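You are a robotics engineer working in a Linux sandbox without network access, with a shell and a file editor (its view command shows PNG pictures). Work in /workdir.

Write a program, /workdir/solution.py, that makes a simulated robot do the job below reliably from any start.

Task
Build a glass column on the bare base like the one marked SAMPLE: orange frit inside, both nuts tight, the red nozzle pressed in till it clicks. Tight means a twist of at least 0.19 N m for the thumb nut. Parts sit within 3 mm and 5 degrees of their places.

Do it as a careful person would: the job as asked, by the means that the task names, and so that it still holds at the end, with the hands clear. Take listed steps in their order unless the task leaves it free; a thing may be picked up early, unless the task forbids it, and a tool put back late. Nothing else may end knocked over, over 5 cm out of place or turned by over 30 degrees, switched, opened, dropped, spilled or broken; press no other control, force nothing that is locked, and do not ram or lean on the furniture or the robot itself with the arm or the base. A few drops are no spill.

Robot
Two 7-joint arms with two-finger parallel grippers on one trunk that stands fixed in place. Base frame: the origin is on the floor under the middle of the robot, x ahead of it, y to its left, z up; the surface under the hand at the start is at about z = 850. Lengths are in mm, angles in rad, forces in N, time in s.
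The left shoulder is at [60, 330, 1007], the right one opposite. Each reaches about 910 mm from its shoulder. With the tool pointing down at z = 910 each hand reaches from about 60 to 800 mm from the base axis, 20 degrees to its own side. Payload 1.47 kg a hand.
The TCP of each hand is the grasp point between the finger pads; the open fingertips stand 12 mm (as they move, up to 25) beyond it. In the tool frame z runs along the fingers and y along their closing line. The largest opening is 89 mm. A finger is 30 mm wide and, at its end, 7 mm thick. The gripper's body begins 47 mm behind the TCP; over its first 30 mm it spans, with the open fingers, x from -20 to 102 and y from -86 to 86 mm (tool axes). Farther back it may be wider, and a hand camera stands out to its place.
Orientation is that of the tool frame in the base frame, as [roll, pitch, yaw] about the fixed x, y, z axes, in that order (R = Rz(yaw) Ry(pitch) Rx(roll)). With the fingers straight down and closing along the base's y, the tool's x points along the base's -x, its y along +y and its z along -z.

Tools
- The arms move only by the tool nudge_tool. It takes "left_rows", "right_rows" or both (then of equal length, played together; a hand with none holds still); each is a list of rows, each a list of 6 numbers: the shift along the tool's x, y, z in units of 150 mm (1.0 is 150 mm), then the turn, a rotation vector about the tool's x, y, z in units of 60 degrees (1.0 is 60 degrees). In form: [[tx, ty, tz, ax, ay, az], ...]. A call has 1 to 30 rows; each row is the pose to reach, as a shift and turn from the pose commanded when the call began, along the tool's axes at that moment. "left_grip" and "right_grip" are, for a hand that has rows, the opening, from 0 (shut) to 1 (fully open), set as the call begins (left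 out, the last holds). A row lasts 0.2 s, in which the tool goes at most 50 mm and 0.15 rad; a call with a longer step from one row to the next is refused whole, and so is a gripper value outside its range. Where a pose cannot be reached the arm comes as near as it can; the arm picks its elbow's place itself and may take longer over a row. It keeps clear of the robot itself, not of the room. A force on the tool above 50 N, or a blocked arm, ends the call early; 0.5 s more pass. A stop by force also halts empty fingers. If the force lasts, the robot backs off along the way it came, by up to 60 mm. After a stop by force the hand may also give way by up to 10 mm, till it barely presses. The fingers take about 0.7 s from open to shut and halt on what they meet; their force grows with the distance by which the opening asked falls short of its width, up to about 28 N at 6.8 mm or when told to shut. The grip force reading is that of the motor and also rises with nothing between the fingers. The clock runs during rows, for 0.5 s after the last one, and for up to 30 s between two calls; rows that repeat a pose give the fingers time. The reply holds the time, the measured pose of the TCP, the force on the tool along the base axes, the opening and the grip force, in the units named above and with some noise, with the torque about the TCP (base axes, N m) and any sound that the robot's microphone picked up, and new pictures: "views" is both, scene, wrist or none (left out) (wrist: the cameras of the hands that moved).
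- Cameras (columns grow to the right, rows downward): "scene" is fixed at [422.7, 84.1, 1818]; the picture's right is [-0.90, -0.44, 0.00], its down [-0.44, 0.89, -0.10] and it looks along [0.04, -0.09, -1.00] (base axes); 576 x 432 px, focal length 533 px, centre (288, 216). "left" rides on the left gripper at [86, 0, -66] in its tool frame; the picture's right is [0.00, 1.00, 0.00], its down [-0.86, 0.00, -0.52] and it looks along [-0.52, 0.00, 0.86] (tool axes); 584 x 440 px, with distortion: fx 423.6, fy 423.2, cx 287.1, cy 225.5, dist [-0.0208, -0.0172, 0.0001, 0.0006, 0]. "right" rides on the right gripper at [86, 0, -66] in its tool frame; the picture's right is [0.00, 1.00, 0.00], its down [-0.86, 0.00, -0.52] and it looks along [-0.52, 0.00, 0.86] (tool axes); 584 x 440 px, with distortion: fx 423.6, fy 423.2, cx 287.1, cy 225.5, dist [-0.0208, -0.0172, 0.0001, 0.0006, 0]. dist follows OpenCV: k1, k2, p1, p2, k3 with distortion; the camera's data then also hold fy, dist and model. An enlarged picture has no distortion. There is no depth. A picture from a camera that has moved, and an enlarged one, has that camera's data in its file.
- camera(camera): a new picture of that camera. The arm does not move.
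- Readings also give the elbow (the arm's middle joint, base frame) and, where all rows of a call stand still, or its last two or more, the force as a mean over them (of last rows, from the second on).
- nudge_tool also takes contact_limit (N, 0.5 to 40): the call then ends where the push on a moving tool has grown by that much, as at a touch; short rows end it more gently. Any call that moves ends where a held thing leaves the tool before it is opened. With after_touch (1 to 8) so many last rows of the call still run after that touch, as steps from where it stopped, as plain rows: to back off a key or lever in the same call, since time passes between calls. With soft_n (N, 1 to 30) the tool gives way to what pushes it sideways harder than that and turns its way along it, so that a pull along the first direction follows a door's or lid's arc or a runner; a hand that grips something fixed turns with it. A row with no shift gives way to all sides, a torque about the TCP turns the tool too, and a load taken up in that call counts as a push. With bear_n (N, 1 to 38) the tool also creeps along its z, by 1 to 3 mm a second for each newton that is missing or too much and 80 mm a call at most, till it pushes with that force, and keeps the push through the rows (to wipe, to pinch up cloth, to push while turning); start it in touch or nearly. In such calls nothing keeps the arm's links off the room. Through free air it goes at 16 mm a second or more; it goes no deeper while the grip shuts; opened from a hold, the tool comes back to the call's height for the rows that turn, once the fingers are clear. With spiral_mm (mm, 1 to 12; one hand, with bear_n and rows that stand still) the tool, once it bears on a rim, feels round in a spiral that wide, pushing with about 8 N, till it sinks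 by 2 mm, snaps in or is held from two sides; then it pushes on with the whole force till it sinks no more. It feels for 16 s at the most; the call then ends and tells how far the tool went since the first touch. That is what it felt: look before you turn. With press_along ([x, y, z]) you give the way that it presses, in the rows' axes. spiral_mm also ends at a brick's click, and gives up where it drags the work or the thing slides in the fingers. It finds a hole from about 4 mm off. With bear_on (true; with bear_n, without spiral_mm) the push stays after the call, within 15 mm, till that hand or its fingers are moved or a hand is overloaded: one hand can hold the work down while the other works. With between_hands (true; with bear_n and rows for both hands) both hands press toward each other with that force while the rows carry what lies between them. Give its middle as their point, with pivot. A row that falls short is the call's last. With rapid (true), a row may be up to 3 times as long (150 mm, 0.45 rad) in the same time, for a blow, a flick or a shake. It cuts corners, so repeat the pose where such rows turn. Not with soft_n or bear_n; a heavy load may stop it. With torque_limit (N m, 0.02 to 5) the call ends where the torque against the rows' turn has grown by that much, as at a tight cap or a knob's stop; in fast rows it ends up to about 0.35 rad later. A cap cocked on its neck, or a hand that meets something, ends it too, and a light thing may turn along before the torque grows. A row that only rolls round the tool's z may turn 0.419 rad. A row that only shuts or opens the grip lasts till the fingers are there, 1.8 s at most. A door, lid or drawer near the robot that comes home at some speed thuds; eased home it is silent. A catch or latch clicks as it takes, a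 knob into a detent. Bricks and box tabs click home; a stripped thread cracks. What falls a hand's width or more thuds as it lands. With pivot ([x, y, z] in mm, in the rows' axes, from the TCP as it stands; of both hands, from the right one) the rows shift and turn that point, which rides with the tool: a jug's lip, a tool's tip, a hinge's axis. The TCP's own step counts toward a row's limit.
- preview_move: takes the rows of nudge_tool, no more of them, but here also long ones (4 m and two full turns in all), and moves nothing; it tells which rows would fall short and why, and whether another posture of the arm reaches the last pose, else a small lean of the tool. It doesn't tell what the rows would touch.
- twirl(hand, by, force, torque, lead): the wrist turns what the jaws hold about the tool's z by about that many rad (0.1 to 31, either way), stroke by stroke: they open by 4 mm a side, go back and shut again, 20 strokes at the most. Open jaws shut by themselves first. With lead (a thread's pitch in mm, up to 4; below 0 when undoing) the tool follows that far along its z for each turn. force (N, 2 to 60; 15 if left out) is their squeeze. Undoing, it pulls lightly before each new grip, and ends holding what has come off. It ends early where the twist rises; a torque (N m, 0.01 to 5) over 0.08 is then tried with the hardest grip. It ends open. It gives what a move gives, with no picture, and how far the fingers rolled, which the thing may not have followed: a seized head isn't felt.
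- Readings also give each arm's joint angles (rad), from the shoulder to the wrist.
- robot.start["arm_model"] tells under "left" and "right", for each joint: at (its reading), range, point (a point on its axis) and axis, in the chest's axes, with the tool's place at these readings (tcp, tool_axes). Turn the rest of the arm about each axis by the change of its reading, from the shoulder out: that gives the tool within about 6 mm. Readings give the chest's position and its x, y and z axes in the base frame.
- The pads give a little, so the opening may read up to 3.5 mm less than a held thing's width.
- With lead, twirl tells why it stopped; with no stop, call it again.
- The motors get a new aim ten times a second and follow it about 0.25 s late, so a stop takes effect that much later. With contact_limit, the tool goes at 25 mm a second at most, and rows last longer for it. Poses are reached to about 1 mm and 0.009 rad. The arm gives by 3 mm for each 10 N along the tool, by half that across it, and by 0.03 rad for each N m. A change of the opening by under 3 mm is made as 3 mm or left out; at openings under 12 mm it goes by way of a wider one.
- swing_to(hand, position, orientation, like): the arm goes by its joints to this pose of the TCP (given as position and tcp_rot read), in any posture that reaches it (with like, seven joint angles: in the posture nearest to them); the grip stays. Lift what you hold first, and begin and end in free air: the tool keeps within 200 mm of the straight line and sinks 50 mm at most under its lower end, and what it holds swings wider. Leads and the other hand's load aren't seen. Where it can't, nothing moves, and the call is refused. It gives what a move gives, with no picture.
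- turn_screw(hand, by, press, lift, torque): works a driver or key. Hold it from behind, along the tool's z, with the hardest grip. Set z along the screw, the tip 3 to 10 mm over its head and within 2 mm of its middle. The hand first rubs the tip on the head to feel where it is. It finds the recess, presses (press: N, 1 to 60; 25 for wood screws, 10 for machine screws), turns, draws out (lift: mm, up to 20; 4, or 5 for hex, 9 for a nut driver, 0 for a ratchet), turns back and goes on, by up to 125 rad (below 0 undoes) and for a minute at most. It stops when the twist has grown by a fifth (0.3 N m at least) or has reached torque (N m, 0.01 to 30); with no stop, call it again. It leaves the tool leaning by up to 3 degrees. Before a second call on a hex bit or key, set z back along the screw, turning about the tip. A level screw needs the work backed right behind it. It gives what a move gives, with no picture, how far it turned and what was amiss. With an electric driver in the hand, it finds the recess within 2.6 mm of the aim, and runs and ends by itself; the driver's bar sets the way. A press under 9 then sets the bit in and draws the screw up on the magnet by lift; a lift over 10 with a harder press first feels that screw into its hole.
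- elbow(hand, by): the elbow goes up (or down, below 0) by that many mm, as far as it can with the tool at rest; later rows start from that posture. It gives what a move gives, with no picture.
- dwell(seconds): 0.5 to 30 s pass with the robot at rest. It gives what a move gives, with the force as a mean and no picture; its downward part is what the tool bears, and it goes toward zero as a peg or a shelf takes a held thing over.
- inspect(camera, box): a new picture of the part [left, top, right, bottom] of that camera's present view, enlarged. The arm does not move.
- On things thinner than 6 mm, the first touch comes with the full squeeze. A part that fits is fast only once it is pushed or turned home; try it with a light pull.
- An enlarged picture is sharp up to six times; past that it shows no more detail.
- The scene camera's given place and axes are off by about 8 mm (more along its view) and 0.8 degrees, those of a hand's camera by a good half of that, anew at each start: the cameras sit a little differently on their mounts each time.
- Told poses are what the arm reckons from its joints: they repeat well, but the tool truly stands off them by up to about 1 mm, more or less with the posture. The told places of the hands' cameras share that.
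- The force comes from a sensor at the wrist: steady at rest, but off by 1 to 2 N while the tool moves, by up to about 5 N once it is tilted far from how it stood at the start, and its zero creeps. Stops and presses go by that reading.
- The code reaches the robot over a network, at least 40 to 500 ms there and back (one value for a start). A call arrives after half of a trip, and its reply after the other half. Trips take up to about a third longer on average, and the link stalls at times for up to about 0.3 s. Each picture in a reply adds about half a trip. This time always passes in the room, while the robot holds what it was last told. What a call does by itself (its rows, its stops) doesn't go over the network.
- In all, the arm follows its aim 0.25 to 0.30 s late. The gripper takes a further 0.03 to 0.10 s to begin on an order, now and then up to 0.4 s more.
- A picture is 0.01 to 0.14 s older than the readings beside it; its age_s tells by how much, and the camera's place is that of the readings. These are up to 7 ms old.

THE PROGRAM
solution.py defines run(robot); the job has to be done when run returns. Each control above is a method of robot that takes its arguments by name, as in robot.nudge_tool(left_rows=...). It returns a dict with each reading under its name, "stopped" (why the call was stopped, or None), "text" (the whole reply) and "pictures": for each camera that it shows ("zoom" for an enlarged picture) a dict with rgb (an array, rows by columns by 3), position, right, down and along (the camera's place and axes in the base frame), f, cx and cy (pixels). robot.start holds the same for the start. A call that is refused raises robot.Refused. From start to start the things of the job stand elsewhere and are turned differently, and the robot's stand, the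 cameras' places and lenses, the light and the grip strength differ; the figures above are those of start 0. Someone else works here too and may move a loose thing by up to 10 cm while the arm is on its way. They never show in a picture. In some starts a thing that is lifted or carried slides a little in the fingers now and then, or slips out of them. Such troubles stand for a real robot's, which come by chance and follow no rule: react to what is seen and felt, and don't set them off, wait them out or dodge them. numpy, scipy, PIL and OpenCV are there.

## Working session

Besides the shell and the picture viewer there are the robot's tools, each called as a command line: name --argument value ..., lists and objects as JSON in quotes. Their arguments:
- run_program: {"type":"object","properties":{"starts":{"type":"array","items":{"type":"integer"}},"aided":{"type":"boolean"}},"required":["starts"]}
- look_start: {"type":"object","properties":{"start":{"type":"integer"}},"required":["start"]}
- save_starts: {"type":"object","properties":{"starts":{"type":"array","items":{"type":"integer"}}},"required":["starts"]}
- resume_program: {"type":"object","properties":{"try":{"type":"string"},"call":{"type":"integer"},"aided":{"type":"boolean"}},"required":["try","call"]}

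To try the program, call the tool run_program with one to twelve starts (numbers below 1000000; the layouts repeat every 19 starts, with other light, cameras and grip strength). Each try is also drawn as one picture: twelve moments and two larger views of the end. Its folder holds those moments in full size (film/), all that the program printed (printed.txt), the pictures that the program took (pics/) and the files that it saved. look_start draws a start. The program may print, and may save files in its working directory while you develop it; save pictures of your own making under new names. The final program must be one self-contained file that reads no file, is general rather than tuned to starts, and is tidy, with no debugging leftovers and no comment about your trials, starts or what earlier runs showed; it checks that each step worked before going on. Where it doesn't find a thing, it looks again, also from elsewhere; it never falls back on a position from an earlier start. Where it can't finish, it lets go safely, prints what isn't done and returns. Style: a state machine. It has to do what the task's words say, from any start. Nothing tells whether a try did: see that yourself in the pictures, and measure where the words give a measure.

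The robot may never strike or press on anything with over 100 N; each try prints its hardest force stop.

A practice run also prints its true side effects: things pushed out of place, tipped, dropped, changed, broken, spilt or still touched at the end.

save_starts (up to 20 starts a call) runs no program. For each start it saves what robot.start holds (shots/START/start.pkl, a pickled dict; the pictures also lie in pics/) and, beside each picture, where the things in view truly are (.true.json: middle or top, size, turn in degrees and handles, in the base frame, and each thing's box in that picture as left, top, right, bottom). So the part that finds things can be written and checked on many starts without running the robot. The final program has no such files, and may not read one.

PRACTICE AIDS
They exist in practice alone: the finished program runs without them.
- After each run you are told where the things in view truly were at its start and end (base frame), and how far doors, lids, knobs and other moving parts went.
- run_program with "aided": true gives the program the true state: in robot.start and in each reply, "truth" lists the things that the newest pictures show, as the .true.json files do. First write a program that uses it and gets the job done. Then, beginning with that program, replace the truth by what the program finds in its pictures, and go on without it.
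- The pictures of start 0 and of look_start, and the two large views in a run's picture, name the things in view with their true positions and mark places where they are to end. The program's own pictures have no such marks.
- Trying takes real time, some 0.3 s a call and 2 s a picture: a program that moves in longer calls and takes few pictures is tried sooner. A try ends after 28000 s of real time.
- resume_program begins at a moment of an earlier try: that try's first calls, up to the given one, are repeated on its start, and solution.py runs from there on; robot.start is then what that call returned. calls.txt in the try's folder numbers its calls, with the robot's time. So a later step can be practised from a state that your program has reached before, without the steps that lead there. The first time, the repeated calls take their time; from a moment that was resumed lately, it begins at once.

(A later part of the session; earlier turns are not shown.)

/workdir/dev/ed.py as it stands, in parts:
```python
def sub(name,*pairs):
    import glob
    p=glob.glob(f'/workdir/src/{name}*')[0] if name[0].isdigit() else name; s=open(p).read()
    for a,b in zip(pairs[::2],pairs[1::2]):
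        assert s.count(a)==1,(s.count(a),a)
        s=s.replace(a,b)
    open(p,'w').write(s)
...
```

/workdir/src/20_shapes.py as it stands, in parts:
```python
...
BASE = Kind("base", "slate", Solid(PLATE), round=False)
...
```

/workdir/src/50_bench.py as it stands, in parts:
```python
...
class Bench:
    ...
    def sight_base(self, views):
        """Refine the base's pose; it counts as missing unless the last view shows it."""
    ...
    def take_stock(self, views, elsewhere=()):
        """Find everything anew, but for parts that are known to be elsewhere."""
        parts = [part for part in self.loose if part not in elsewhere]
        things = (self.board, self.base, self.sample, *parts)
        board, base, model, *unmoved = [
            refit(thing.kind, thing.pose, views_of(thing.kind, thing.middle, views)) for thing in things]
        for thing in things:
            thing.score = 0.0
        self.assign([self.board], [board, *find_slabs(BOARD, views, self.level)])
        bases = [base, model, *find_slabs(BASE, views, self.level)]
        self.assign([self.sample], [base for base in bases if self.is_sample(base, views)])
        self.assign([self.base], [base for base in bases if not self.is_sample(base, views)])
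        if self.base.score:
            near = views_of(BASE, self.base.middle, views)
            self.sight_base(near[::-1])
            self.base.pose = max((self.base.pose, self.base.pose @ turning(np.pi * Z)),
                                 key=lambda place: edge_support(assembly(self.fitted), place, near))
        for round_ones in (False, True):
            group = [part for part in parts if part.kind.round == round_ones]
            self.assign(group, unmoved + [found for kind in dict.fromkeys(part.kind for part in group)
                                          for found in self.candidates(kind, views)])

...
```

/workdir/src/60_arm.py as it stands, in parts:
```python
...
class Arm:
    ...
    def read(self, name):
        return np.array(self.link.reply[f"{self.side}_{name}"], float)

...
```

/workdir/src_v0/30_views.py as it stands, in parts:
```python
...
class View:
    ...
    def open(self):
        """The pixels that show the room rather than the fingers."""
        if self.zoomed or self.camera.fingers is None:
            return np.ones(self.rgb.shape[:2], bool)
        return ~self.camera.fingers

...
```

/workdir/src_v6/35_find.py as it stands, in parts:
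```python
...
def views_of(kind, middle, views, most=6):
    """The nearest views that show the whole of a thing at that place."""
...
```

```bash
cd /workdir; cp -r src src_v7; cat dev/ed.py; python3 - <<'E'
exec(open('/workdir/dev/ed.py').read())
sub('50','''            near = views_of(BASE, self.base.middle, views)
            self.sight_base(near[::-1])
''','''            near, found = views_of(BASE, self.base.middle, views), (self.base.pose, self.base.score)
            self.sight_base(near[::-1])
            if not self.base.score:     # its top is out of these views
                self.base.pose, self.base.score = found
''')
E
python3 dev/build.py cap=2600; cat src/70_plan.py src/45_near.py
```

```text
def sub(name,*pairs):
    import glob
    p=glob.glob(f'/workdir/src/{name}*')[0] if name[0].isdigit() else name; s=open(p).read()
    for a,b in zip(pairs[::2],pairs[1::2]):
        assert s.count(a)==1,(s.count(a),a)
        s=s.replace(a,b)
    open(p,'w').write(s)
def cut(name,a,b,new):
    """replace from a up to (not including) b"""
    import glob
    p=glob.glob(f'/workdir/src/{name}*')[0] if name[0].isdigit() else name; s=open(p).read()
    assert s.count(a)==1,(s.count(a),a)
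    i=s.index(a); j=s.index(b,i+1) if b else len(s)
    open(p,'w').write(s[:i]+new+s[j:])


# ---------------------------------------------------------------------------
# Choosing a hand, a grip and a place to take a part to.
# ---------------------------------------------------------------------------

@dataclasses.dataclass
class Transfer:
    arm: Arm
    load: Load
    source: np.ndarray      # the part's pose where it is taken
    goal: np.ndarray        # the part's pose where it is to rest
    direct: bool            # onto the column, rather than to a better place on the bench


@functools.lru_cache(maxsize=None)
def grips(kind):
    """Ways to hold the kind, each with its cost, the cheapest first."""
    tip, ways = tip_reach(kind.width), []

    def add(cost, position, rotation, width=kind.width):
        ways.append((cost, Load(kind, pose(position, rotation), width=width)))

    for degrees in range(-175, 181, 5):
        pitch = degrees * DEG
        rotation = turn(-pitch * Y) @ turn(np.pi * X)
        up = rotation[:, 2]
        cost = 3 * abs(pitch) + 2 * (pitch != 0) + (pitch < 0)
        if degrees in (0, 20, -20, 35, -35, 50, -50, 60, 75, 90):
            low_corner = np.array([-15 * np.sign(pitch), 0, tip])
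            pinch = np.array([-10 * np.sign(pitch), 0, tip - 5])
            for rank, level in enumerate(kind.tip_levels):
                add(cost + rank, pinch + ((low_corner - pinch) @ up - level) * up, rotation)
        for aside, depth in lattice((0, -10, 10), (5, 2)):
            add(cost + 13 - depth, (aside, 0, tip - depth) - (kind.tip_levels[0] + 5) * up, rotation)
    if not kind.round:      # a block that lies on its side is taken by its thickness
        slab = kind.solid.pieces[0]
        for roll, pitch, end in lattice((-90, 90), (0, -25, 25, -45, 45), (-29, 29)):
            rotation = turn(pitch * DEG * Y) @ turn(roll * DEG * X)
            pinched = slab.middle + (end, -3 * np.sign(roll), 0)
            add(20 + abs(pitch) / 10, tip * Z - rotation @ pinched, rotation, 2 * slab.half[2])
    return sorted(ways, key=lambda way: way[0])


def variants(kind, place):
    """The poses that leave a thing of that kind looking the same."""
    if not kind.round:
        return [place, place @ turning(np.pi * Z)]
    place = place @ turning(azimuth_of(place[2, :3]) * Z) if abs(place[2, 2]) < 0.99 else place
    return [place @ turning(flip * Y) @ turning(spin * DEG * Z)
            for flip in (0, np.pi)[:1 + kind.reversible] for spin in range(0, 360, 15)]


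class Planner:
    """Weighs transfers of one part against the bench as it is now."""

    def __init__(self, bench, arms, part, fitting):
        self.bench, self.arms, self.part, self.fitting = bench, arms, part, fitting
        self.kind = part.kind
        self.relief = bench.relief(without=[part])
        self.surroundings = bench.relief(without=[part, bench.host(fitting)])

    def roomy_opening(self, arm, load, tool):
        """The widest opening round the part that leaves the fingers room."""
        def gap(extra):
            return self.relief.gaps(arm.bulk(tool, load.width + extra))[0]

        enough = min(gap(0) - 0.3, 1)
        return load.width + next((extra for extra in (14, 10, 7) if gap(extra + 4) > enough), 4)

    def wariness(self, tool):
        """What it costs to go about it in a way that has failed before."""
        misses = [step_between(mishap, tool) for mishap in self.bench.mishaps]
        return sum(4 * np.exp(-(length(miss[:2]) / 60) ** 2 - (length(miss[3:]) / 0.3) ** 2)
                   for miss in misses)

    def rod_cost(self, points):
        """What it costs to come near the rods, or worse, to be wedged between the nuts on them."""
        x, y, z = apply(inverse(self.bench.base.pose), points).T
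        apart = np.hypot(abs(x) - ROD_X, y)[z < ROD_TOP + 1].min(initial=50)
        return 4 * max(NUT.width / 2 + 4 - apart, 0) if self.kind is NOZZLE else 0.7 * max(7 - apart, 0)

    def pick_cost(self, arm, load, tool):
        return (arm.reach.strain(backed_off(tool)) / 10 + self.wariness(tool)
                + self.relief.crowding(arm.free_way(tool, load.width + 5)))

    def set_down_cost(self, arm, load, tool):
        return self.pick_cost(arm, load, shifted(tool, 4 * Z) if arm.load else tool)

    def insert_cost(self, arm, load, tool):
        low = shifted(tool, (self.fitting.slide if arm.load else self.fitting.release) * Z)
        shut, opened = (arm.bulk(low, load.width + extra) for extra in (0, 6))
        if load.width != self.kind.width or self.relief.gaps(shut)[0] < 0:
            return np.inf
        return (arm.reach.strain(arm.raised(tool, load.width, load)) + self.wariness(tool)
                + self.rod_cost(opened) + self.surroundings.crowding(opened))

    def cheapest(self, arm, load, places, cost):
        """The least cost of holding the part so at one of the places, and that place."""
        tools = np.array(places) @ inverse(load.pose)
        lowest = tools[:, 2, 3] + (tools[:, 2, :3] @ hand(round(load.width)).corners.T).min(1)
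        above = lowest > self.bench.level - (6 if arm.load else 1.5)
        tools, places = tools[above], np.array(places)[above]
        strains = arm.reach.strain(tools) + 3 * abs(tools[:, 2, 1])
        least, best = np.inf, None
        for index in np.argsort(strains):
            total = strains[index] + (cost(arm, load, tools[index]) if strains[index] < least else 0)
            if total < least:
                least, best = total, places[index]
        return least, best

    def best(self, sources, goals, direct):
        """The cheapest transfer from one of the sources, or else from the hand, to one of the goals."""
        holds = ([(cost, load, arm) for cost, load in grips(self.kind) for arm in self.arms]
                 if sources else [(0, arm.load, arm) for arm in self.arms if arm.load])
        least, best = np.inf, None
        for cost, load, arm in holds:
            if cost >= least:
                break
            picking, source = self.cheapest(arm, load, sources, self.pick_cost) if sources else (0, None)
            if cost + picking < least:
                putting, goal = self.cheapest(arm, load, goals,
                                              self.insert_cost if direct else self.set_down_cost)
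                if cost + picking + putting < least:
                    least, best = cost + picking + putting, Transfer(arm, load, source, goal, direct)
        return best

    def free_spots(self):
        """The roomiest places on the bench that both hands reach."""
        level = self.bench.level
        room = cv2.distanceTransform(np.uint8(self.relief.layers[1] < level + 1), cv2.DIST_L2, 5)
        spots = lattice(self.bench.near_edge + np.arange(60, 300, 15), np.arange(-240, 241, 15), [level])
        farthest = np.max([length(flat(spots - arm.reach.shoulder)) for arm in self.arms], axis=0)
        room = room[tuple(Relief.GRID.cells(spots).astype(int).T)]
        worth = (np.minimum(room, 70) - 0.5 * np.maximum(farthest - 620, 0)
                 - 1000 * (room < self.kind.solid.radius + 3))
        return spots[np.argsort(-worth)[:3]]

    def resting_places(self, tilt):
        """Poses on the free spots, tilted by that rotation vector or by its opposite."""
        height = -apply(turning(tilt), self.kind.solid.corners)[:, 2].min()
        return [pose(spot + height * Z, turn(yaw * DEG * Z) @ turn(side * tilt))
                for spot in self.free_spots for yaw in range(0, 360, 30) for side in (-1, 1)]

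    def to_column(self, sources):
        return self.best(sources, variants(self.kind, self.bench.seat(self.fitting)), True)

    def to_bench(self, sources):
        """Stand the part up, or lean it so that it falls that way; else lay it half way there."""
        tilts = [0 * X, 90 * DEG * Y] if self.kind.round else [0 * X, 50 * DEG * X, 90 * DEG * Y]
        if self.kind is NOZZLE:     # it hardly stands on its stem
            tilts.reverse()
        transfers = (self.best(sources, self.resting_places(tilt), False) for tilt in tilts)
        return next(filter(None, transfers), None)

    def choose(self, regrip=False):
        held = any(arm.load for arm in self.arms)
        sources = [] if held else variants(self.kind, self.part.pose)
        return (regrip and self.to_bench(sources)) or self.to_column(sources) or self.to_bench(sources)


# ---------------------------------------------------------------------------
# Looking from close by at things whose places are roughly known.
# ---------------------------------------------------------------------------

def track(solid, guess, views, may_turn):
    """Roughly where a thing is now that may have been pushed a little over the bench."""
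    shifts = lattice(*[np.arange(-7, 7.1)] * 2, [0])
    yaws = (0, -3, 3, -6, 6, -9, 9) if may_turn else (0,)
    scans = [scan_edges(solid, nudged(guess, np.r_[0, 0, 0, yaw * DEG * Z]), views, shifts)
             for yaw in yaws]
    return max(scans, key=lambda scan: scan[1])[0]


def right_way_up(kind, place, views):
    """The pose, or else the one upside down: the main piece of a part looks the same in both."""
    def evidence(place):
        return sum(edge_counts(kind.solid, place, view) @ (1, -0.3, 0) for view in views) / len(views)

    over = place @ pose(2 * kind.solid.pieces[0].corners.mean(0), turn(np.pi * X))
    over = refit(kind, over, views).pose
    return over if not kind.reversible and evidence(over) > evidence(place) + 4 else place


def fit_in_hand(load, view):
    """A held thing's pose in the tool frame. It can only slide and turn between the pads.

    One picture hardly tells its distance, so a slide is taken to be as nearly plumb as may be.
    """
    tool, solid, views = view.tool, load.kind.solid, [view.uncovered()]
    held, closing, axes = tool @ load.pose, tool[:3, 1], np.kron(np.eye(2), tool[:3, :3])
    firmness = axes @ np.diag(1 / np.array([1.0, 0.3, 1.0, 0.003, 0.03, 0.003]) ** 2) @ axes.T
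    pinch = apply(inverse(load.pose), np.clip(load.middle, -10, (10, 0, tip_reach(load.width) - 5)))

    def ray(place):
        return unit(place[:3, 3] - view.pose[:3, 3])

    def fit(guess):
        depth = np.r_[ray(guess), 0, 0, 0]
        return fit_edges(solid, guess, views, firmness + 20 * np.outer(depth, depth), 1.5)

    def slide(place):
        return apply(place, pinch) - apply(held, pinch)

    def likelihood(place, score):
        return (score - 0.04 * length(flat(slide(place)))
                - 0.3 * abs(slide(place) @ ray(held)) / solid.radius)

    slides = lattice(np.arange(-14, 14.1, 0.5), (-5, 0, 5)) @ [np.cross(ray(held), closing), ray(held)]
    scans = sorted((scan_edges(solid, nudged(held, np.r_[0, 0, 0, pitch * DEG * closing]), views, slides)
                    for pitch in range(-24, 25, 6)), key=lambda scan: -scan[1])
    place, score = fit(held)
    sideways = ray(place) * (10, 10, 1)
    kept = shifted(place, -ray(place) * (slide(place) @ sideways) / (ray(place) @ sideways)), score
    seen, _ = max([kept] + [fit(guess) for guess, _ in scans[:3]], key=lambda fit: fit[1])
    slid = max((fit(shifted(seen, depth * ray(seen))) for depth in range(-10, 11)),
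               key=lambda fit: likelihood(*fit))
    place, score = slid if likelihood(*slid) > likelihood(*kept) + 0.03 else kept
    return dataclasses.replace(load, pose=inverse(tool) @ place, score=score)


def fit_on_host(fitting, host, views):
    """The part at its seat, or wherever it has stuck on the way down to it."""
    kind = fitting.kind
    seat = host @ pose(fitting.seat)
    heights = lattice([0], [0], np.arange(-6 if kind is NUT else 0, fitting.entry + 1))
    guesses = [scan_edges(kind.solid, seat, views, heights)]
    if kind is RING:        # it can hang askew on the top of the spigot
        perches = [seat @ turning(azimuth * DEG * Z) @ pose((tilt / 10, 0, 11), turn(tilt * DEG * Y))
                   for azimuth, tilt in lattice(range(0, 360, 15), range(13, 60, 9))]
        scans = [scan_edges(kind.solid, perch, views, lattice(*[(-1, 0, 1)] * 3)) for perch in perches]
        guesses += sorted(scans, key=lambda scan: -scan[1])[:3]
    seated = refit(kind, seat, views, 1.5)
    stuck = max((refit(kind, guess, views, 1.5) for guess, _ in guesses), key=lambda thing: thing.score)
    seen = stuck if stuck.score > seated.score + 0.03 else seated
    return Thing(kind, right_way_up(kind, seen.pose, views), seen.score)
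```

run_program --starts '[95,96,97,98,99,100,101,102,103,104,105,107]'

```text
start 95: the program ran to its end; ended at 1289 s after 599 calls; force stops 0; side effects: none; picture: runs/040_start95/film.png
truly, at the start (base frame, mm): column base middle [553.0, -140.0, 927.0], turned -179.0 degrees; outlet block middle [494.0, -267.0, 866.0], turned 6.0 degrees; seal ring middle [633.0, -16.0, 854.0], turned -37.0 degrees; column tube middle [513.0, 29.0, 892.0], turned -72.0 degrees; frit middle [439.0, 257.0, 858.0], turned -7.0 degrees; inlet block middle [519.0, -42.0, 862.0], turned 13.0 degrees; thumb nut middle [491.0, 287.0, 862.0], turned 25.0 degrees; thumb nut middle [660.0, 175.0, 874.0], turned 158.0 degrees; inlet nozzle middle [658.0, -84.0, 865.0], turned 164.0 degrees; column parts board middle [594.0, 188.0, 858.0], turned -109.0 degrees; lab cleaner bottle trigger middle [743.0, -295.0, 1030.0], turned to -0.0 degrees (shut 0.0, open 20.0)
truly, at the end (base frame, mm): column base middle [554.0, -140.0, 927.0], turned 180.0 degrees; outlet block middle [554.0, -140.0, 880.0], turned 179.0 degrees; seal ring middle [554.0, -140.0, 884.0], turned 120.0 degrees; column tube middle [554.0, -140.0, 930.0], turned -71.0 degrees; frit middle [555.0, -140.0, 904.0], turned -44.0 degrees; inlet block middle [554.0, -140.0, 977.0], turned 0.0 degrees; thumb nut middle [588.0, -140.0, 997.0], turned -138.0 degrees; thumb nut middle [520.0, -140.0, 997.0], turned -103.0 degrees; inlet nozzle middle [554.0, -140.0, 996.0], turned 91.0 degrees
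truly, parts that move: lab cleaner bottle trigger turns from 0 (shut) to 20 (open) degrees: -0 at the start, -0 to -0 on the way, -0 at the end; dial turns from 0 (shut) to 355 (open) degrees: 0 at the start, 0 to 0 on the way, 0 at the end; balance switch turns from 0 (shut) to 24 (open) degrees: -0 at the start, -0 to -0 on the way, -0 at the end; tare key slides from 0 (shut) to 3 (open) mm: -0 at the start, -0 to -0 on the way, -0 at the end; heater dial turns from 0 (shut) to 140 (open) degrees: 0 at the start, 0 to 0 on the way, 0 at the end; heater switch turns from 0 (shut) to 24 (open) degrees: -0 at the start, -0 to -0 on the way, -0 at the end
[599] The column is built.
real 2967 cpu 82

start 96: the program ran to its end; ended at 1410 s after 601 calls; force stops 0; side effects: none; picture: runs/040_start96/film.png
truly, at the start (base frame, mm): column base middle [624.0, -186.0, 927.0], turned -90.0 degrees; outlet block middle [476.0, -353.0, 866.0], turned -134.0 degrees; seal ring middle [704.0, -87.0, 854.0], turned -81.0 degrees; column tube middle [492.0, -227.0, 892.0], turned -32.0 degrees; frit middle [495.0, -99.0, 858.0], turned -178.0 degrees; inlet block middle [716.0, 19.0, 862.0], turned -92.0 degrees; thumb nut middle [585.0, -40.0, 858.0], turned -14.0 degrees; thumb nut middle [434.0, -64.0, 858.0], turned -133.0 degrees; inlet nozzle middle [528.0, -112.0, 865.0], turned 175.0 degrees; column parts board middle [600.0, 115.0, 858.0], turned -90.0 degrees; lab cleaner bottle trigger middle [793.0, -345.0, 1030.0], turned to -0.0 degrees (shut 0.0, open 20.0)
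truly, at the end (base frame, mm): column base middle [624.0, -185.0, 927.0], turned -90.0 degrees; outlet block middle [625.0, -185.0, 880.0], turned -91.0 degrees; seal ring middle [625.0, -186.0, 884.0], turned -114.0 degrees; column tube middle [625.0, -185.0, 930.0], turned 28.0 degrees; frit middle [626.0, -185.0, 904.0], turned -178.0 degrees; inlet block middle [625.0, -185.0, 977.0], turned 90.0 degrees; thumb nut middle [624.0, -219.0, 997.0], turned 90.0 degrees; thumb nut middle [625.0, -151.0, 997.0], turned -23.0 degrees; inlet nozzle middle [625.0, -186.0, 996.0], turned -148.0 degrees
truly, parts that move: lab cleaner bottle trigger turns from 0 (shut) to 20 (open) degrees: -0 at the start, -0 to -0 on the way, -0 at the end; dial turns from 0 (shut) to 355 (open) degrees: 0 at the start, 0 to 0 on the way, 0 at the end; heater switch turns from 0 (shut) to 24 (open) degrees: -0 at the start, -0 to -0 on the way, -0 at the end; heater dial turns from 0 (shut) to 140 (open) degrees: 0 at the start, 0 to 0 on the way, 0 at the end; vortex speed dial turns from 0 (shut) to 120 (open) degrees: 0 at the start, 0 to 0 on the way, 0 at the end; base cupboard door turns from 0 (shut) to 105 (open) degrees: 0 at the start, 0 to 0 on the way, 0 at the end; balance switch turns from 0 (shut) to 24 (open) degrees: -0 at the start, -0 to -0 on the way, -0 at the end
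[601] The column is built.
real 3289 cpu 76

start 97: the program ran to its end; ended at 1517 s after 636 calls; force stops 0; side effects: none; picture: runs/040_start97/film.png
truly, at the start (base frame, mm): column base middle [561.0, -381.0, 927.0], turned 137.0 degrees; outlet block middle [695.0, -286.0, 866.0], turned -151.0 degrees; seal ring middle [594.0, 47.0, 870.0], turned -164.0 degrees; column tube middle [762.0, -169.0, 892.0], turned 120.0 degrees; frit middle [660.0, -184.0, 858.0], turned -39.0 degrees; inlet block middle [585.0, -189.0, 862.0], turned -23.0 degrees; thumb nut middle [804.0, 88.0, 862.0], turned 79.0 degrees; thumb nut middle [559.0, -75.0, 858.0], turned -35.0 degrees; inlet nozzle middle [530.0, 57.0, 865.0], turned 57.0 degrees; column parts board middle [667.0, 73.0, 858.0], turned -107.0 degrees
truly, at the end (base frame, mm): column base middle [562.0, -380.0, 927.0], turned 134.0 degrees; outlet block middle [563.0, -379.0, 880.0], turned -46.0 degrees; seal ring middle [563.0, -379.0, 884.0], turned -57.0 degrees; column tube middle [563.0, -379.0, 930.0], turned 74.0 degrees; frit middle [564.0, -379.0, 904.0], turned -73.0 degrees; inlet block middle [563.0, -379.0, 977.0], turned -46.0 degrees; thumb nut middle [539.0, -355.0, 997.0], turned -97.0 degrees; thumb nut middle [586.0, -404.0, 997.0], turned 109.0 degrees; inlet nozzle middle [563.0, -379.0, 996.0], turned -26.0 degrees
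truly, parts that move: dial turns from 0 (shut) to 355 (open) degrees: 0 at the start, 0 to 0 on the way, 0 at the end; lab cleaner bottle trigger turns from 0 (shut) to 20 (open) degrees: -0 at the start, -0 to -0 on the way, -0 at the end; balance switch turns from 0 (shut) to 24 (open) degrees: -0 at the start, -0 to -0 on the way, -0 at the end; tare key slides from 0 (shut) to 3 (open) mm: -0 at the start, -0 to -0 on the way, -0 at the end; heater dial turns from 0 (shut) to 140 (open) degrees: 0 at the start, 0 to 0 on the way, 0 at the end; vortex speed dial turns from 0 (shut) to 120 (open) degrees: 0 at the start, 0 to 0 on the way, 0 at the end
[636] The column is built.
real 3251 cpu 84

start 98: the program ran to its end; ended at 1214 s after 603 calls; force stops 0; side effects: none; picture: runs/040_start98/film.png
truly, at the start (base frame, mm): column base middle [495.0, -111.0, 927.0], turned -144.0 degrees; outlet block middle [391.0, -271.0, 866.0], turned -103.0 degrees; seal ring middle [544.0, -10.0, 854.0], turned 58.0 degrees; column tube middle [377.0, 217.0, 892.0], turned 143.0 degrees; frit middle [387.0, -73.0, 858.0], turned -52.0 degrees; inlet block middle [314.0, -43.0, 862.0], turned 29.0 degrees; thumb nut middle [552.0, 218.0, 858.0], turned -156.0 degrees; thumb nut middle [346.0, 73.0, 858.0], turned 45.0 degrees; inlet nozzle middle [503.0, -220.0, 865.0], turned 53.0 degrees; column parts board middle [487.0, 84.0, 858.0], turned -83.0 degrees; tube cap middle [650.0, 300.0, 964.0], turned 175.0 degrees; beaker middle [660.0, -20.0, 898.0], turned -90.0 degrees; tube cap middle [650.0, 342.0, 964.0], turned 175.0 degrees; beaker middle [680.0, 80.0, 886.0], turned -90.0 degrees; sample tube middle [650.0, 300.0, 910.0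], turned 175.0 degrees; tube cap middle [650.0, 384.0, 964.0], turned 175.0 degrees
truly, at the end (base frame, mm): column base middle [490.0, -121.0, 927.0], turned -148.0 degrees; outlet block middle [491.0, -121.0, 880.0], turned -148.0 degrees; inlet block middle [491.0, -121.0, 977.0], turned 32.0 degrees; thumb nut middle [325.0, -225.0, 858.0], turned -18.0 degrees; thumb nut middle [462.0, -139.0, 1003.0], turned -16.0 degrees; inlet nozzle middle [503.0, -220.0, 865.0], turned 53.0 degrees
truly, parts that move: dial turns from 0 (shut) to 355 (open) degrees: 0 at the start, 0 to 0 on the way, 0 at the end; lab cleaner bottle trigger turns from 0 (shut) to 20 (open) degrees: -0 at the start, -0 to -0 on the way, -0 at the end; heater switch turns from 0 (shut) to 24 (open) degrees: -0 at the start, -0 to -0 on the way, -0 at the end; base cupboard door turns from 0 (shut) to 105 (open) degrees: 0 at the start, 0 to 0 on the way, 0 at the end; balance switch turns from 0 (shut) to 24 (open) degrees: -0 at the start, -0 to -0 on the way, -0 at the end; heater dial turns from 0 (shut) to 140 (open) degrees: 0 at the start, 0 to 0 on the way, 0 at the end; vortex speed dial turns from 0 (shut) to 120 (open) degrees: 0 at the start, 0 to 0 on the way, 0 at the end
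[603] Not done: thumb nut not fitted, thumb nut not fitted, nozzle not fitted, nuts not tight.
real 3040 cpu 89

start 99: the program ran to its end; ended at 1452 s after 631 calls; force stops 0; side effects: none; picture: runs/040_start99/film.png
truly, at the start (base frame, mm): column base middle [411.0, 57.0, 927.0], turned -92.0 degrees; outlet block middle [626.0, -132.0, 866.0], turned -30.0 degrees; seal ring middle [415.0, -48.0, 854.0], turned -75.0 degrees; column tube middle [527.0, -180.0, 892.0], turned -38.0 degrees; frit middle [568.0, 61.0, 858.0], turned -54.0 degrees; inlet block middle [470.0, 270.0, 862.0], turned -164.0 degrees; thumb nut middle [603.0, -44.0, 858.0], turned 36.0 degrees; thumb nut middle [635.0, 26.0, 858.0], turned 28.0 degrees; inlet nozzle middle [434.0, 210.0, 865.0], turned -139.0 degrees; column parts board middle [550.0, 165.0, 858.0], turned -90.0 degrees
truly, at the end (base frame, mm): column base middle [411.0, 57.0, 927.0], turned -94.0 degrees; outlet block middle [411.0, 57.0, 880.0], turned -94.0 degrees; seal ring middle [412.0, 57.0, 884.0], turned -75.0 degrees; column tube middle [412.0, 57.0, 930.0], turned -49.0 degrees; frit middle [411.0, 57.0, 904.0], turned -11.0 degrees; inlet block middle [411.0, 57.0, 977.0], turned 86.0 degrees; thumb nut middle [414.0, 91.0, 997.0], turned 169.0 degrees; thumb nut middle [409.0, 23.0, 997.0], turned 162.0 degrees; inlet nozzle middle [411.0, 58.0, 996.0], turned 154.0 degrees
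truly, parts that move: dial turns from 0 (shut) to 355 (open) degrees: 0 at the start, 0 to 0 on the way, 0 at the end; heater dial turns from 0 (shut) to 140 (open) degrees: 0 at the start, 0 to 0 on the way, 0 at the end; lab cleaner bottle trigger turns from 0 (shut) to 20 (open) degrees: -0 at the start, -0 to -0 on the way, -0 at the end; tare key slides from 0 (shut) to 3 (open) mm: -0 at the start, -0 to -0 on the way, -0 at the end; balance switch turns from 0 (shut) to 24 (open) degrees: -0 at the start, -0 to -0 on the way, -0 at the end; heater switch turns from 0 (shut) to 24 (open) degrees: -0 at the start, -0 to -0 on the way, -0 at the end; tip drawer slides from 0 (shut) to 380 (open) mm: 0 at the start, 0 to 0 on the way, 0 at the end
[631] The column is built.
real 3332 cpu 90

start 100: the program ran to its end; ended at 1571 s after 623 calls; force stops 0; side effects: none; picture: runs/040_start100/film.png
truly, at the start (base frame, mm): column base middle [588.0, -197.0, 927.0], turned -170.0 degrees; outlet block middle [467.0, -386.0, 866.0], turned 165.0 degrees; seal ring middle [638.0, -43.0, 854.0], turned -95.0 degrees; column tube middle [408.0, 146.0, 892.0], turned -4.0 degrees; frit middle [466.0, -22.0, 858.0], turned -8.0 degrees; inlet block middle [670.0, 64.0, 862.0], turned 57.0 degrees; thumb nut middle [428.0, -259.0, 858.0], turned -168.0 degrees; thumb nut middle [555.0, 113.0, 874.0], turned -172.0 degrees; inlet nozzle middle [415.0, -170.0, 865.0], turned -68.0 degrees; column parts board middle [550.0, 65.0, 858.0], turned -90.0 degrees; sponge middle [750.0, -290.0, 866.0]; dial middle [780.0, -180.0, 898.0], turned to 0.0 degrees (shut 0.0, open 355.0)
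truly, at the end (base frame, mm): column base middle [588.0, -196.0, 927.0], turned -171.0 degrees; outlet block middle [588.0, -196.0, 880.0], turned -170.0 degrees; seal ring middle [587.0, -196.0, 884.0], turned 153.0 degrees; column tube middle [588.0, -196.0, 930.0], turned -40.0 degrees; frit middle [588.0, -196.0, 904.0], turned -131.0 degrees; inlet block middle [588.0, -197.0, 977.0], turned 9.0 degrees; thumb nut middle [622.0, -191.0, 997.0], turned -57.0 degrees; thumb nut middle [555.0, -202.0, 997.0], turned -50.0 degrees; inlet nozzle middle [588.0, -197.0, 996.0], turned -87.0 degrees
truly, parts that move: dial turns from 0 (shut) to 355 (open) degrees: 0 at the start, 0 to 0 on the way, 0 at the end; heater dial turns from 0 (shut) to 140 (open) degrees: 0 at the start, 0 to 0 on the way, 0 at the end; lab cleaner bottle trigger turns from 0 (shut) to 20 (open) degrees: -0 at the start, -0 to -0 on the way, -0 at the end; heater switch turns from 0 (shut) to 24 (open) degrees: -0 at the start, -0 to -0 on the way, -0 at the end
[623] The column is built.
real 3523 cpu 81

start 101: the program ran to its end; ended at 1370 s after 654 calls; force stops 0; side effects: none; picture: runs/040_start101/film.png
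truly, at the start (base frame, mm): column base middle [496.0, -94.0, 927.0], turned 17.0 degrees; outlet block middle [682.0, -248.0, 866.0], turned 108.0 degrees; seal ring middle [719.0, -54.0, 854.0], turned 111.0 degrees; column tube middle [609.0, -167.0, 892.0], turned -161.0 degrees; frit middle [486.0, 109.0, 858.0], turned -12.0 degrees; inlet block middle [635.0, -22.0, 862.0], turned 87.0 degrees; thumb nut middle [694.0, 1.0, 858.0], turned -132.0 degrees; thumb nut middle [708.0, 217.0, 858.0], turned 103.0 degrees; inlet nozzle middle [481.0, 162.0, 865.0], turned 84.0 degrees; column parts board middle [600.0, 115.0, 858.0], turned -90.0 degrees
truly, at the end (base frame, mm): column base middle [497.0, -95.0, 927.0], turned 17.0 degrees; outlet block middle [498.0, -95.0, 880.0], turned -163.0 degrees; seal ring middle [498.0, -94.0, 884.0], turned -147.0 degrees; column tube middle [498.0, -95.0, 930.0], turned -144.0 degrees; frit middle [497.0, -95.0, 904.0], turned 38.0 degrees; inlet block middle [497.0, -95.0, 977.0], turned 17.0 degrees; thumb nut middle [530.0, -85.0, 997.0], turned -12.0 degrees; thumb nut middle [465.0, -105.0, 997.0], turned -164.0 degrees; inlet nozzle middle [497.0, -95.0, 996.0], turned 54.0 degrees
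truly, parts that move: dial turns from 0 (shut) to 355 (open) degrees: 0 at the start, 0 to 0 on the way, 0 at the end; balance switch turns from 0 (shut) to 24 (open) degrees: -0 at the start, -0 to -0 on the way, -0 at the end; heater dial turns from 0 (shut) to 140 (open) degrees: 0 at the start, 0 to 0 on the way, 0 at the end; lab cleaner bottle trigger turns from 0 (shut) to 20 (open) degrees: -0 at the start, -0 to -0 on the way, -0 at the end; heater switch turns from 0 (shut) to 24 (open) degrees: -0 at the start, -0 to -0 on the way, -0 at the end; tare key slides from 0 (shut) to 3 (open) mm: -0 at the start, -0 to -0 on the way, -0 at the end
[654] The column is built.
real 3091 cpu 87

start 102: the program ran to its end; ended at 1227 s after 593 calls; force stops 0; side effects: none; picture: runs/040_start102/film.png
truly, at the start (base frame, mm): column base middle [625.0, -105.0, 927.0], turned -82.0 degrees; outlet block middle [447.0, -355.0, 866.0], turned 76.0 degrees; seal ring middle [431.0, 7.0, 854.0], turned 15.0 degrees; column tube middle [477.0, -94.0, 892.0], turned -49.0 degrees; frit middle [715.0, -112.0, 858.0], turned -162.0 degrees; inlet block middle [481.0, -182.0, 862.0], turned -115.0 degrees; thumb nut middle [702.0, 186.0, 858.0], turned -129.0 degrees; thumb nut middle [543.0, -270.0, 858.0], turned 89.0 degrees; inlet nozzle middle [495.0, 9.0, 865.0], turned -30.0 degrees; column parts board middle [600.0, 115.0, 858.0], turned -90.0 degrees
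truly, at the end (base frame, mm): column base middle [626.0, -104.0, 927.0], turned -82.0 degrees; outlet block middle [626.0, -103.0, 880.0], turned 98.0 degrees; seal ring middle [626.0, -104.0, 884.0], turned -15.0 degrees; column tube middle [626.0, -103.0, 930.0], turned -39.0 degrees; frit middle [627.0, -104.0, 904.0], turned -45.0 degrees; inlet block middle [626.0, -104.0, 977.0], turned -81.0 degrees; thumb nut middle [631.0, -138.0, 997.0], turned -48.0 degrees; thumb nut middle [621.0, -70.0, 997.0], turned -145.0 degrees; inlet nozzle middle [626.0, -104.0, 996.0], turned 40.0 degrees
truly, parts that move: dial turns from 0 (shut) to 355 (open) degrees: 0 at the start, 0 to 0 on the way, 0 at the end; balance switch turns from 0 (shut) to 24 (open) degrees: -0 at the start, -0 to -0 on the way, -0 at the end; tare key slides from 0 (shut) to 3 (open) mm: -0 at the start, -0 to -0 on the way, -0 at the end; lab cleaner bottle trigger turns from 0 (shut) to 20 (open) degrees: -0 at the start, -0 to -0 on the way, -0 at the end; base cupboard door turns from 0 (shut) to 105 (open) degrees: 0 at the start, 0 to 0 on the way, 0 at the end; heater dial turns from 0 (shut) to 140 (open) degrees: 0 at the start, 0 to 0 on the way, 0 at the end; vortex switch turns from 0 (shut) to 24 (open) degrees: -0 at the start, -0 to -0 on the way, -0 at the end
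[593] The column is built.
real 2828 cpu 81

start 103: the program ran to its end; ended at 1646 s after 718 calls; force stops 0; side effects: none; picture: runs/040_start103/film.png
truly, at the start (base frame, mm): column base middle [422.0, -222.0, 927.0], turned 97.0 degrees; outlet block middle [508.0, -265.0, 866.0], turned -88.0 degrees; seal ring middle [395.0, 129.0, 854.0], turned -13.0 degrees; column tube middle [547.0, -92.0, 892.0], turned 145.0 degrees; frit middle [536.0, 106.0, 858.0], turned 38.0 degrees; inlet block middle [503.0, 81.0, 870.0], turned -75.0 degrees; thumb nut middle [558.0, -221.0, 858.0], turned 65.0 degrees; thumb nut middle [314.0, -73.0, 858.0], turned -81.0 degrees; inlet nozzle middle [400.0, -135.0, 865.0], turned -28.0 degrees; column parts board middle [463.0, 38.0, 858.0], turned -75.0 degrees; sample tube middle [650.0, 200.0, 910.0], turned 175.0 degrees; beaker middle [680.0, -20.0, 886.0], turned -90.0 degrees; tube rack middle [650.0, 200.0, 877.0], turned -90.0 degrees; beaker middle [660.0, -120.0, 898.0], turned -90.0 degrees; sponge middle [650.0, -340.0, 866.0]; dial middle [680.0, -230.0, 898.0], turned to 0.0 degrees (shut 0.0, open 355.0)
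truly, at the end (base frame, mm): column base middle [421.0, -226.0, 927.0], turned 93.0 degrees; outlet block middle [421.0, -225.0, 880.0], turned -87.0 degrees; seal ring middle [421.0, -226.0, 884.0], turned -97.0 degrees; column tube middle [421.0, -225.0, 930.0], turned 59.0 degrees; frit middle [421.0, -226.0, 904.0], turned -66.0 degrees; inlet block middle [421.0, -225.0, 977.0], turned -87.0 degrees; thumb nut middle [423.0, -260.0, 997.0], turned 74.0 degrees; thumb nut middle [420.0, -192.0, 997.0], turned 124.0 degrees; inlet nozzle middle [421.0, -225.0, 996.0], turned -73.0 degrees
truly, parts that move: dial turns from 0 (shut) to 355 (open) degrees: 0 at the start, 0 to 0 on the way, 0 at the end; lab cleaner bottle trigger turns from 0 (shut) to 20 (open) degrees: -0 at the start, -0 to -0 on the way, -0 at the end; balance switch turns from 0 (shut) to 24 (open) degrees: -0 at the start, -0 to -0 on the way, -0 at the end; heater switch turns from 0 (shut) to 24 (open) degrees: -0 at the start, -0 to -0 on the way, -0 at the end; vortex speed dial turns from 0 (shut) to 120 (open) degrees: 0 at the start, 0 to 0 on the way, 0 at the end; vortex switch turns from 0 (shut) to 24 (open) degrees: -0 at the start, -0 to -0 on the way, -0 at the end; heater dial turns from 0 (shut) to 140 (open) degrees: 0 at the start, 0 to 0 on the way, 0 at the end
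[718] The column is built.
real 3497 cpu 110

start 104: the program ran to its end; ended at 1427 s after 645 calls; force stops 0; side effects: none; picture: runs/040_start104/film.png
truly, at the start (base frame, mm): column base middle [457.0, -212.0, 927.0], turned -76.0 degrees; outlet block middle [404.0, -343.0, 866.0], turned -124.0 degrees; seal ring middle [605.0, 219.0, 854.0], turned -99.0 degrees; column tube middle [567.0, -139.0, 892.0], turned -138.0 degrees; frit middle [595.0, 16.0, 858.0], turned 52.0 degrees; inlet block middle [381.0, 140.0, 862.0], turned 98.0 degrees; thumb nut middle [323.0, -194.0, 858.0], turned -139.0 degrees; thumb nut middle [461.0, -47.0, 858.0], turned 85.0 degrees; inlet nozzle middle [536.0, 2.0, 865.0], turned 172.0 degrees; column parts board middle [500.0, 115.0, 858.0], turned -90.0 degrees; tube cap middle [700.0, 300.0, 964.0], turned 175.0 degrees; lab cleaner bottle trigger middle [693.0, -345.0, 1030.0], turned to -0.0 degrees (shut 0.0, open 20.0); tube cap middle [700.0, 342.0, 964.0], turned 175.0 degrees; sample tube middle [700.0, 300.0, 910.0], turned 175.0 degrees; beaker middle [730.0, 80.0, 886.0], turned -90.0 degrees; beaker middle [710.0, -20.0, 898.0], turned -90.0 degrees
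truly, at the end (base frame, mm): column base middle [456.0, -212.0, 927.0], turned -77.0 degrees; outlet block middle [456.0, -212.0, 880.0], turned 103.0 degrees; seal ring middle [456.0, -212.0, 884.0], turned 90.0 degrees; column tube middle [456.0, -211.0, 930.0], turned -110.0 degrees; frit middle [456.0, -212.0, 904.0], turned -63.0 degrees; inlet block middle [457.0, -211.0, 977.0], turned 103.0 degrees; thumb nut middle [464.0, -245.0, 997.0], turned 156.0 degrees; thumb nut middle [449.0, -179.0, 997.0], turned -140.0 degrees; inlet nozzle middle [457.0, -212.0, 996.0], turned -85.0 degrees
truly, parts that move: lab cleaner bottle trigger turns from 0 (shut) to 20 (open) degrees: -0 at the start, -0 to -0 on the way, -0 at the end; dial turns from 0 (shut) to 355 (open) degrees: 0 at the start, 0 to 0 on the way, 0 at the end; heater switch turns from 0 (shut) to 24 (open) degrees: -0 at the start, -0 to -0 on the way, -0 at the end; balance switch turns from 0 (shut) to 24 (open) degrees: -0 at the start, -0 to -0 on the way, -0 at the end; base cupboard door turns from 0 (shut) to 105 (open) degrees: 0 at the start, 0 to 0 on the way, 0 at the end
[645] The column is built.
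real 3217 cpu 90

start 105: the program ran to its end; ended at 1638 s after 683 calls; force stops 0; side effects: none; picture: runs/040_start105/film.png
truly, at the start (base frame, mm): column base middle [506.0, -75.0, 927.0], turned 42.0 degrees; outlet block middle [448.0, -387.0, 866.0], turned 51.0 degrees; seal ring middle [467.0, 140.0, 870.0], turned 47.0 degrees; column tube middle [393.0, -28.0, 892.0], turned -95.0 degrees; frit middle [405.0, 54.0, 858.0], turned 103.0 degrees; inlet block middle [517.0, 218.0, 863.0], turned -175.0 degrees; thumb nut middle [381.0, -82.0, 858.0], turned 145.0 degrees; thumb nut middle [465.0, -223.0, 858.0], turned 80.0 degrees; inlet nozzle middle [608.0, 86.0, 865.0], turned 60.0 degrees; column parts board middle [500.0, 115.0, 858.0], turned -90.0 degrees; tube cap middle [700.0, 300.0, 964.0], turned 175.0 degrees; tube cap middle [700.0, 342.0, 964.0], turned 175.0 degrees
truly, at the end (base frame, mm): column base middle [507.0, -74.0, 927.0], turned 43.0 degrees; outlet block middle [507.0, -73.0, 880.0], turned -137.0 degrees; seal ring middle [506.0, -74.0, 884.0], turned 125.0 degrees; column tube middle [507.0, -73.0, 930.0], turned -109.0 degrees; frit middle [507.0, -73.0, 904.0], turned -19.0 degrees; inlet block middle [507.0, -74.0, 977.0], turned -137.0 degrees; thumb nut middle [532.0, -51.0, 997.0], turned -78.0 degrees; thumb nut middle [482.0, -97.0, 997.0], turned 177.0 degrees; inlet nozzle middle [506.0, -74.0, 996.0], turned 75.0 degrees
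truly, parts that move: dial turns from 0 (shut) to 355 (open) degrees: 0 at the start, 0 to 0 on the way, 0 at the end; balance switch turns from 0 (shut) to 24 (open) degrees: -0 at the start, -0 to -0 on the way, -0 at the end; heater dial turns from 0 (shut) to 140 (open) degrees: 0 at the start, 0 to 0 on the way, 0 at the end; lab cleaner bottle trigger turns from 0 (shut) to 20 (open) degrees: -0 at the start, -0 to -0 on the way, -0 at the end; tip drawer slides from 0 (shut) to 380 (open) mm: 0 at the start, 0 to 0 on the way, 0 at the end; vortex speed dial turns from 0 (shut) to 120 (open) degrees: 0 at the start, 0 to 0 on the way, 0 at the end; heater switch turns from 0 (shut) to 24 (open) degrees: -0 at the start, -0 to -0 on the way, -0 at the end
[683] The column is built.
real 3396 cpu 92

start 107: the program ran to its end; ended at 1198 s after 574 calls; force stops 0; side effects: none; picture: runs/040_start107/film.png
truly, at the start (base frame, mm): column base middle [437.0, -176.0, 927.0], turned -72.0 degrees; outlet block middle [432.0, -310.0, 866.0], turned 21.0 degrees; seal ring middle [495.0, -30.0, 854.0], turned 93.0 degrees; column tube middle [351.0, -205.0, 892.0], turned -85.0 degrees; frit middle [594.0, -19.0, 858.0], turned 29.0 degrees; inlet block middle [379.0, 146.0, 862.0], turned -127.0 degrees; thumb nut middle [349.0, -18.0, 858.0], turned -179.0 degrees; thumb nut middle [385.0, 63.0, 858.0], turned -19.0 degrees; inlet nozzle middle [641.0, 79.0, 857.0], turned -103.0 degrees; column parts board middle [532.0, 120.0, 858.0], turned -103.0 degrees; lab cleaner bottle trigger middle [693.0, -345.0, 1030.0], turned to -0.0 degrees (shut 0.0, open 20.0)
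truly, at the end (base frame, mm): column base middle [436.0, -176.0, 927.0], turned -72.0 degrees; outlet block middle [436.0, -175.0, 880.0], turned 108.0 degrees; seal ring middle [436.0, -175.0, 884.0], turned 175.0 degrees; column tube middle [436.0, -175.0, 930.0], turned -80.0 degrees; frit middle [435.0, -175.0, 904.0], turned -115.0 degrees; inlet block middle [436.0, -175.0, 977.0], turned -72.0 degrees; thumb nut middle [425.0, -143.0, 997.0], turned -88.0 degrees; thumb nut middle [446.0, -208.0, 997.0], turned 95.0 degrees; inlet nozzle middle [436.0, -175.0, 996.0], turned -45.0 degrees
truly, parts that move: lab cleaner bottle trigger turns from 0 (shut) to 20 (open) degrees: -0 at the start, -0 to -0 on the way, -0 at the end; dial turns from 0 (shut) to 355 (open) degrees: 0 at the start, 0 to 0 on the way, 0 at the end; balance switch turns from 0 (shut) to 24 (open) degrees: -0 at the start, -0 to -0 on the way, -0 at the end; heater dial turns from 0 (shut) to 140 (open) degrees: 0 at the start, 0 to 0 on the way, 0 at the end; tare key slides from 0 (shut) to 3 (open) mm: -0 at the start, -0 to -0 on the way, -0 at the end; tip drawer slides from 0 (shut) to 380 (open) mm: 0 at the start, 0 to 0 on the way, 0 at the end
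[574] The column is built.
real 2770 cpu 77
```

```bash
cd /workdir; cat dev/su.py dev/lg.py; python3 dev/su.py '040_*' | cut -c1-170
```

```text
"""su.py RUNGLOB [p] : setbacks (and plans)"""
import sys,glob,re
for f in sorted(sum((glob.glob(f'/workdir/runs/{g}/log.txt') for g in sys.argv[1].split(',')),[]),key=lambda f:int(re.findall(r'start(\d+)',f)[0])):
    out=[];last=None
    for l in open(f):
        w=l.split()
        if len(w)>3 and (w[2]=='!!' or (len(sys.argv)>2 and w[2]=='plan')):
            t=' '.join(w[3:]).replace('the ','').replace('; commanded pose is now measured one','').replace('force on tool changed by as much as was asked','TOUCH')
            t=re.sub(r'hand was stopped in row \d+ \(\w+ hand\)','',t)[:75]
            if t==last: out[-1]+='+'
            else: out.append(f'{w[0]} {t}')
            last=t
    print(f.split('/')[-2][4:],w[1] if len(w)>1 else '','s:',' | '.join(out[:14]))
"""lg.py RUN from to [all]"""
import sys,glob
for l in open(glob.glob(f'/workdir/runs/{sys.argv[1]}/log.txt')[0]):
    w=l.split()
    if w and w[0].isdigit() and int(sys.argv[2])<=int(w[0])<=int(sys.argv[3]) and (len(sys.argv)>4 or w[2]!='.'):
        print(' '.join(w).replace('nudge ','').replace("'contact_limit'",'cl').replace('the force on the tool changed by as much as was asked','TOUCH').replace("'",'')[:260])
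start95 1289 s: 599 The column is built.
start96 1410 s: 601 The column is built.
start97 1517 s: 636 The column is built.
start98 1214 s: 308 CHECK: thumb nut does not sit in its place | 348 INSERT: thumb nut does not go onto its seat+++ | 463 PICK: thumb nut is not where it was | 528 INSERT
start99 1452 s: 158 PICK: right : held thing left tool | 160 RECOVER: glass tube is not in fingers | 631 The column is built.
start100 1570 s: 255 PICK: thumb nut is not where it was | 623 The column is built.
start101 1370 s: 654 The column is built.
start102 1227 s: 593 The column is built.
start103 1646 s: 108 PICK: right : held thing left tool | 110 RECOVER: outlet block is not in fingers | 344 INSERT: right : held thing left tool | 345 RECOVER: thumb nut 
start104 1427 s: 339 PICK: thumb nut is not where it was | 645 The column is built.
start105 1638 s: 296 INSERT: right : held thing left tool | 298 RECOVER: thumb nut is not in fingers | 311 INSERT: right : held thing left tool | 312 RECOVER: thumb nut i
start107 1198 s: 574 The column is built.
```

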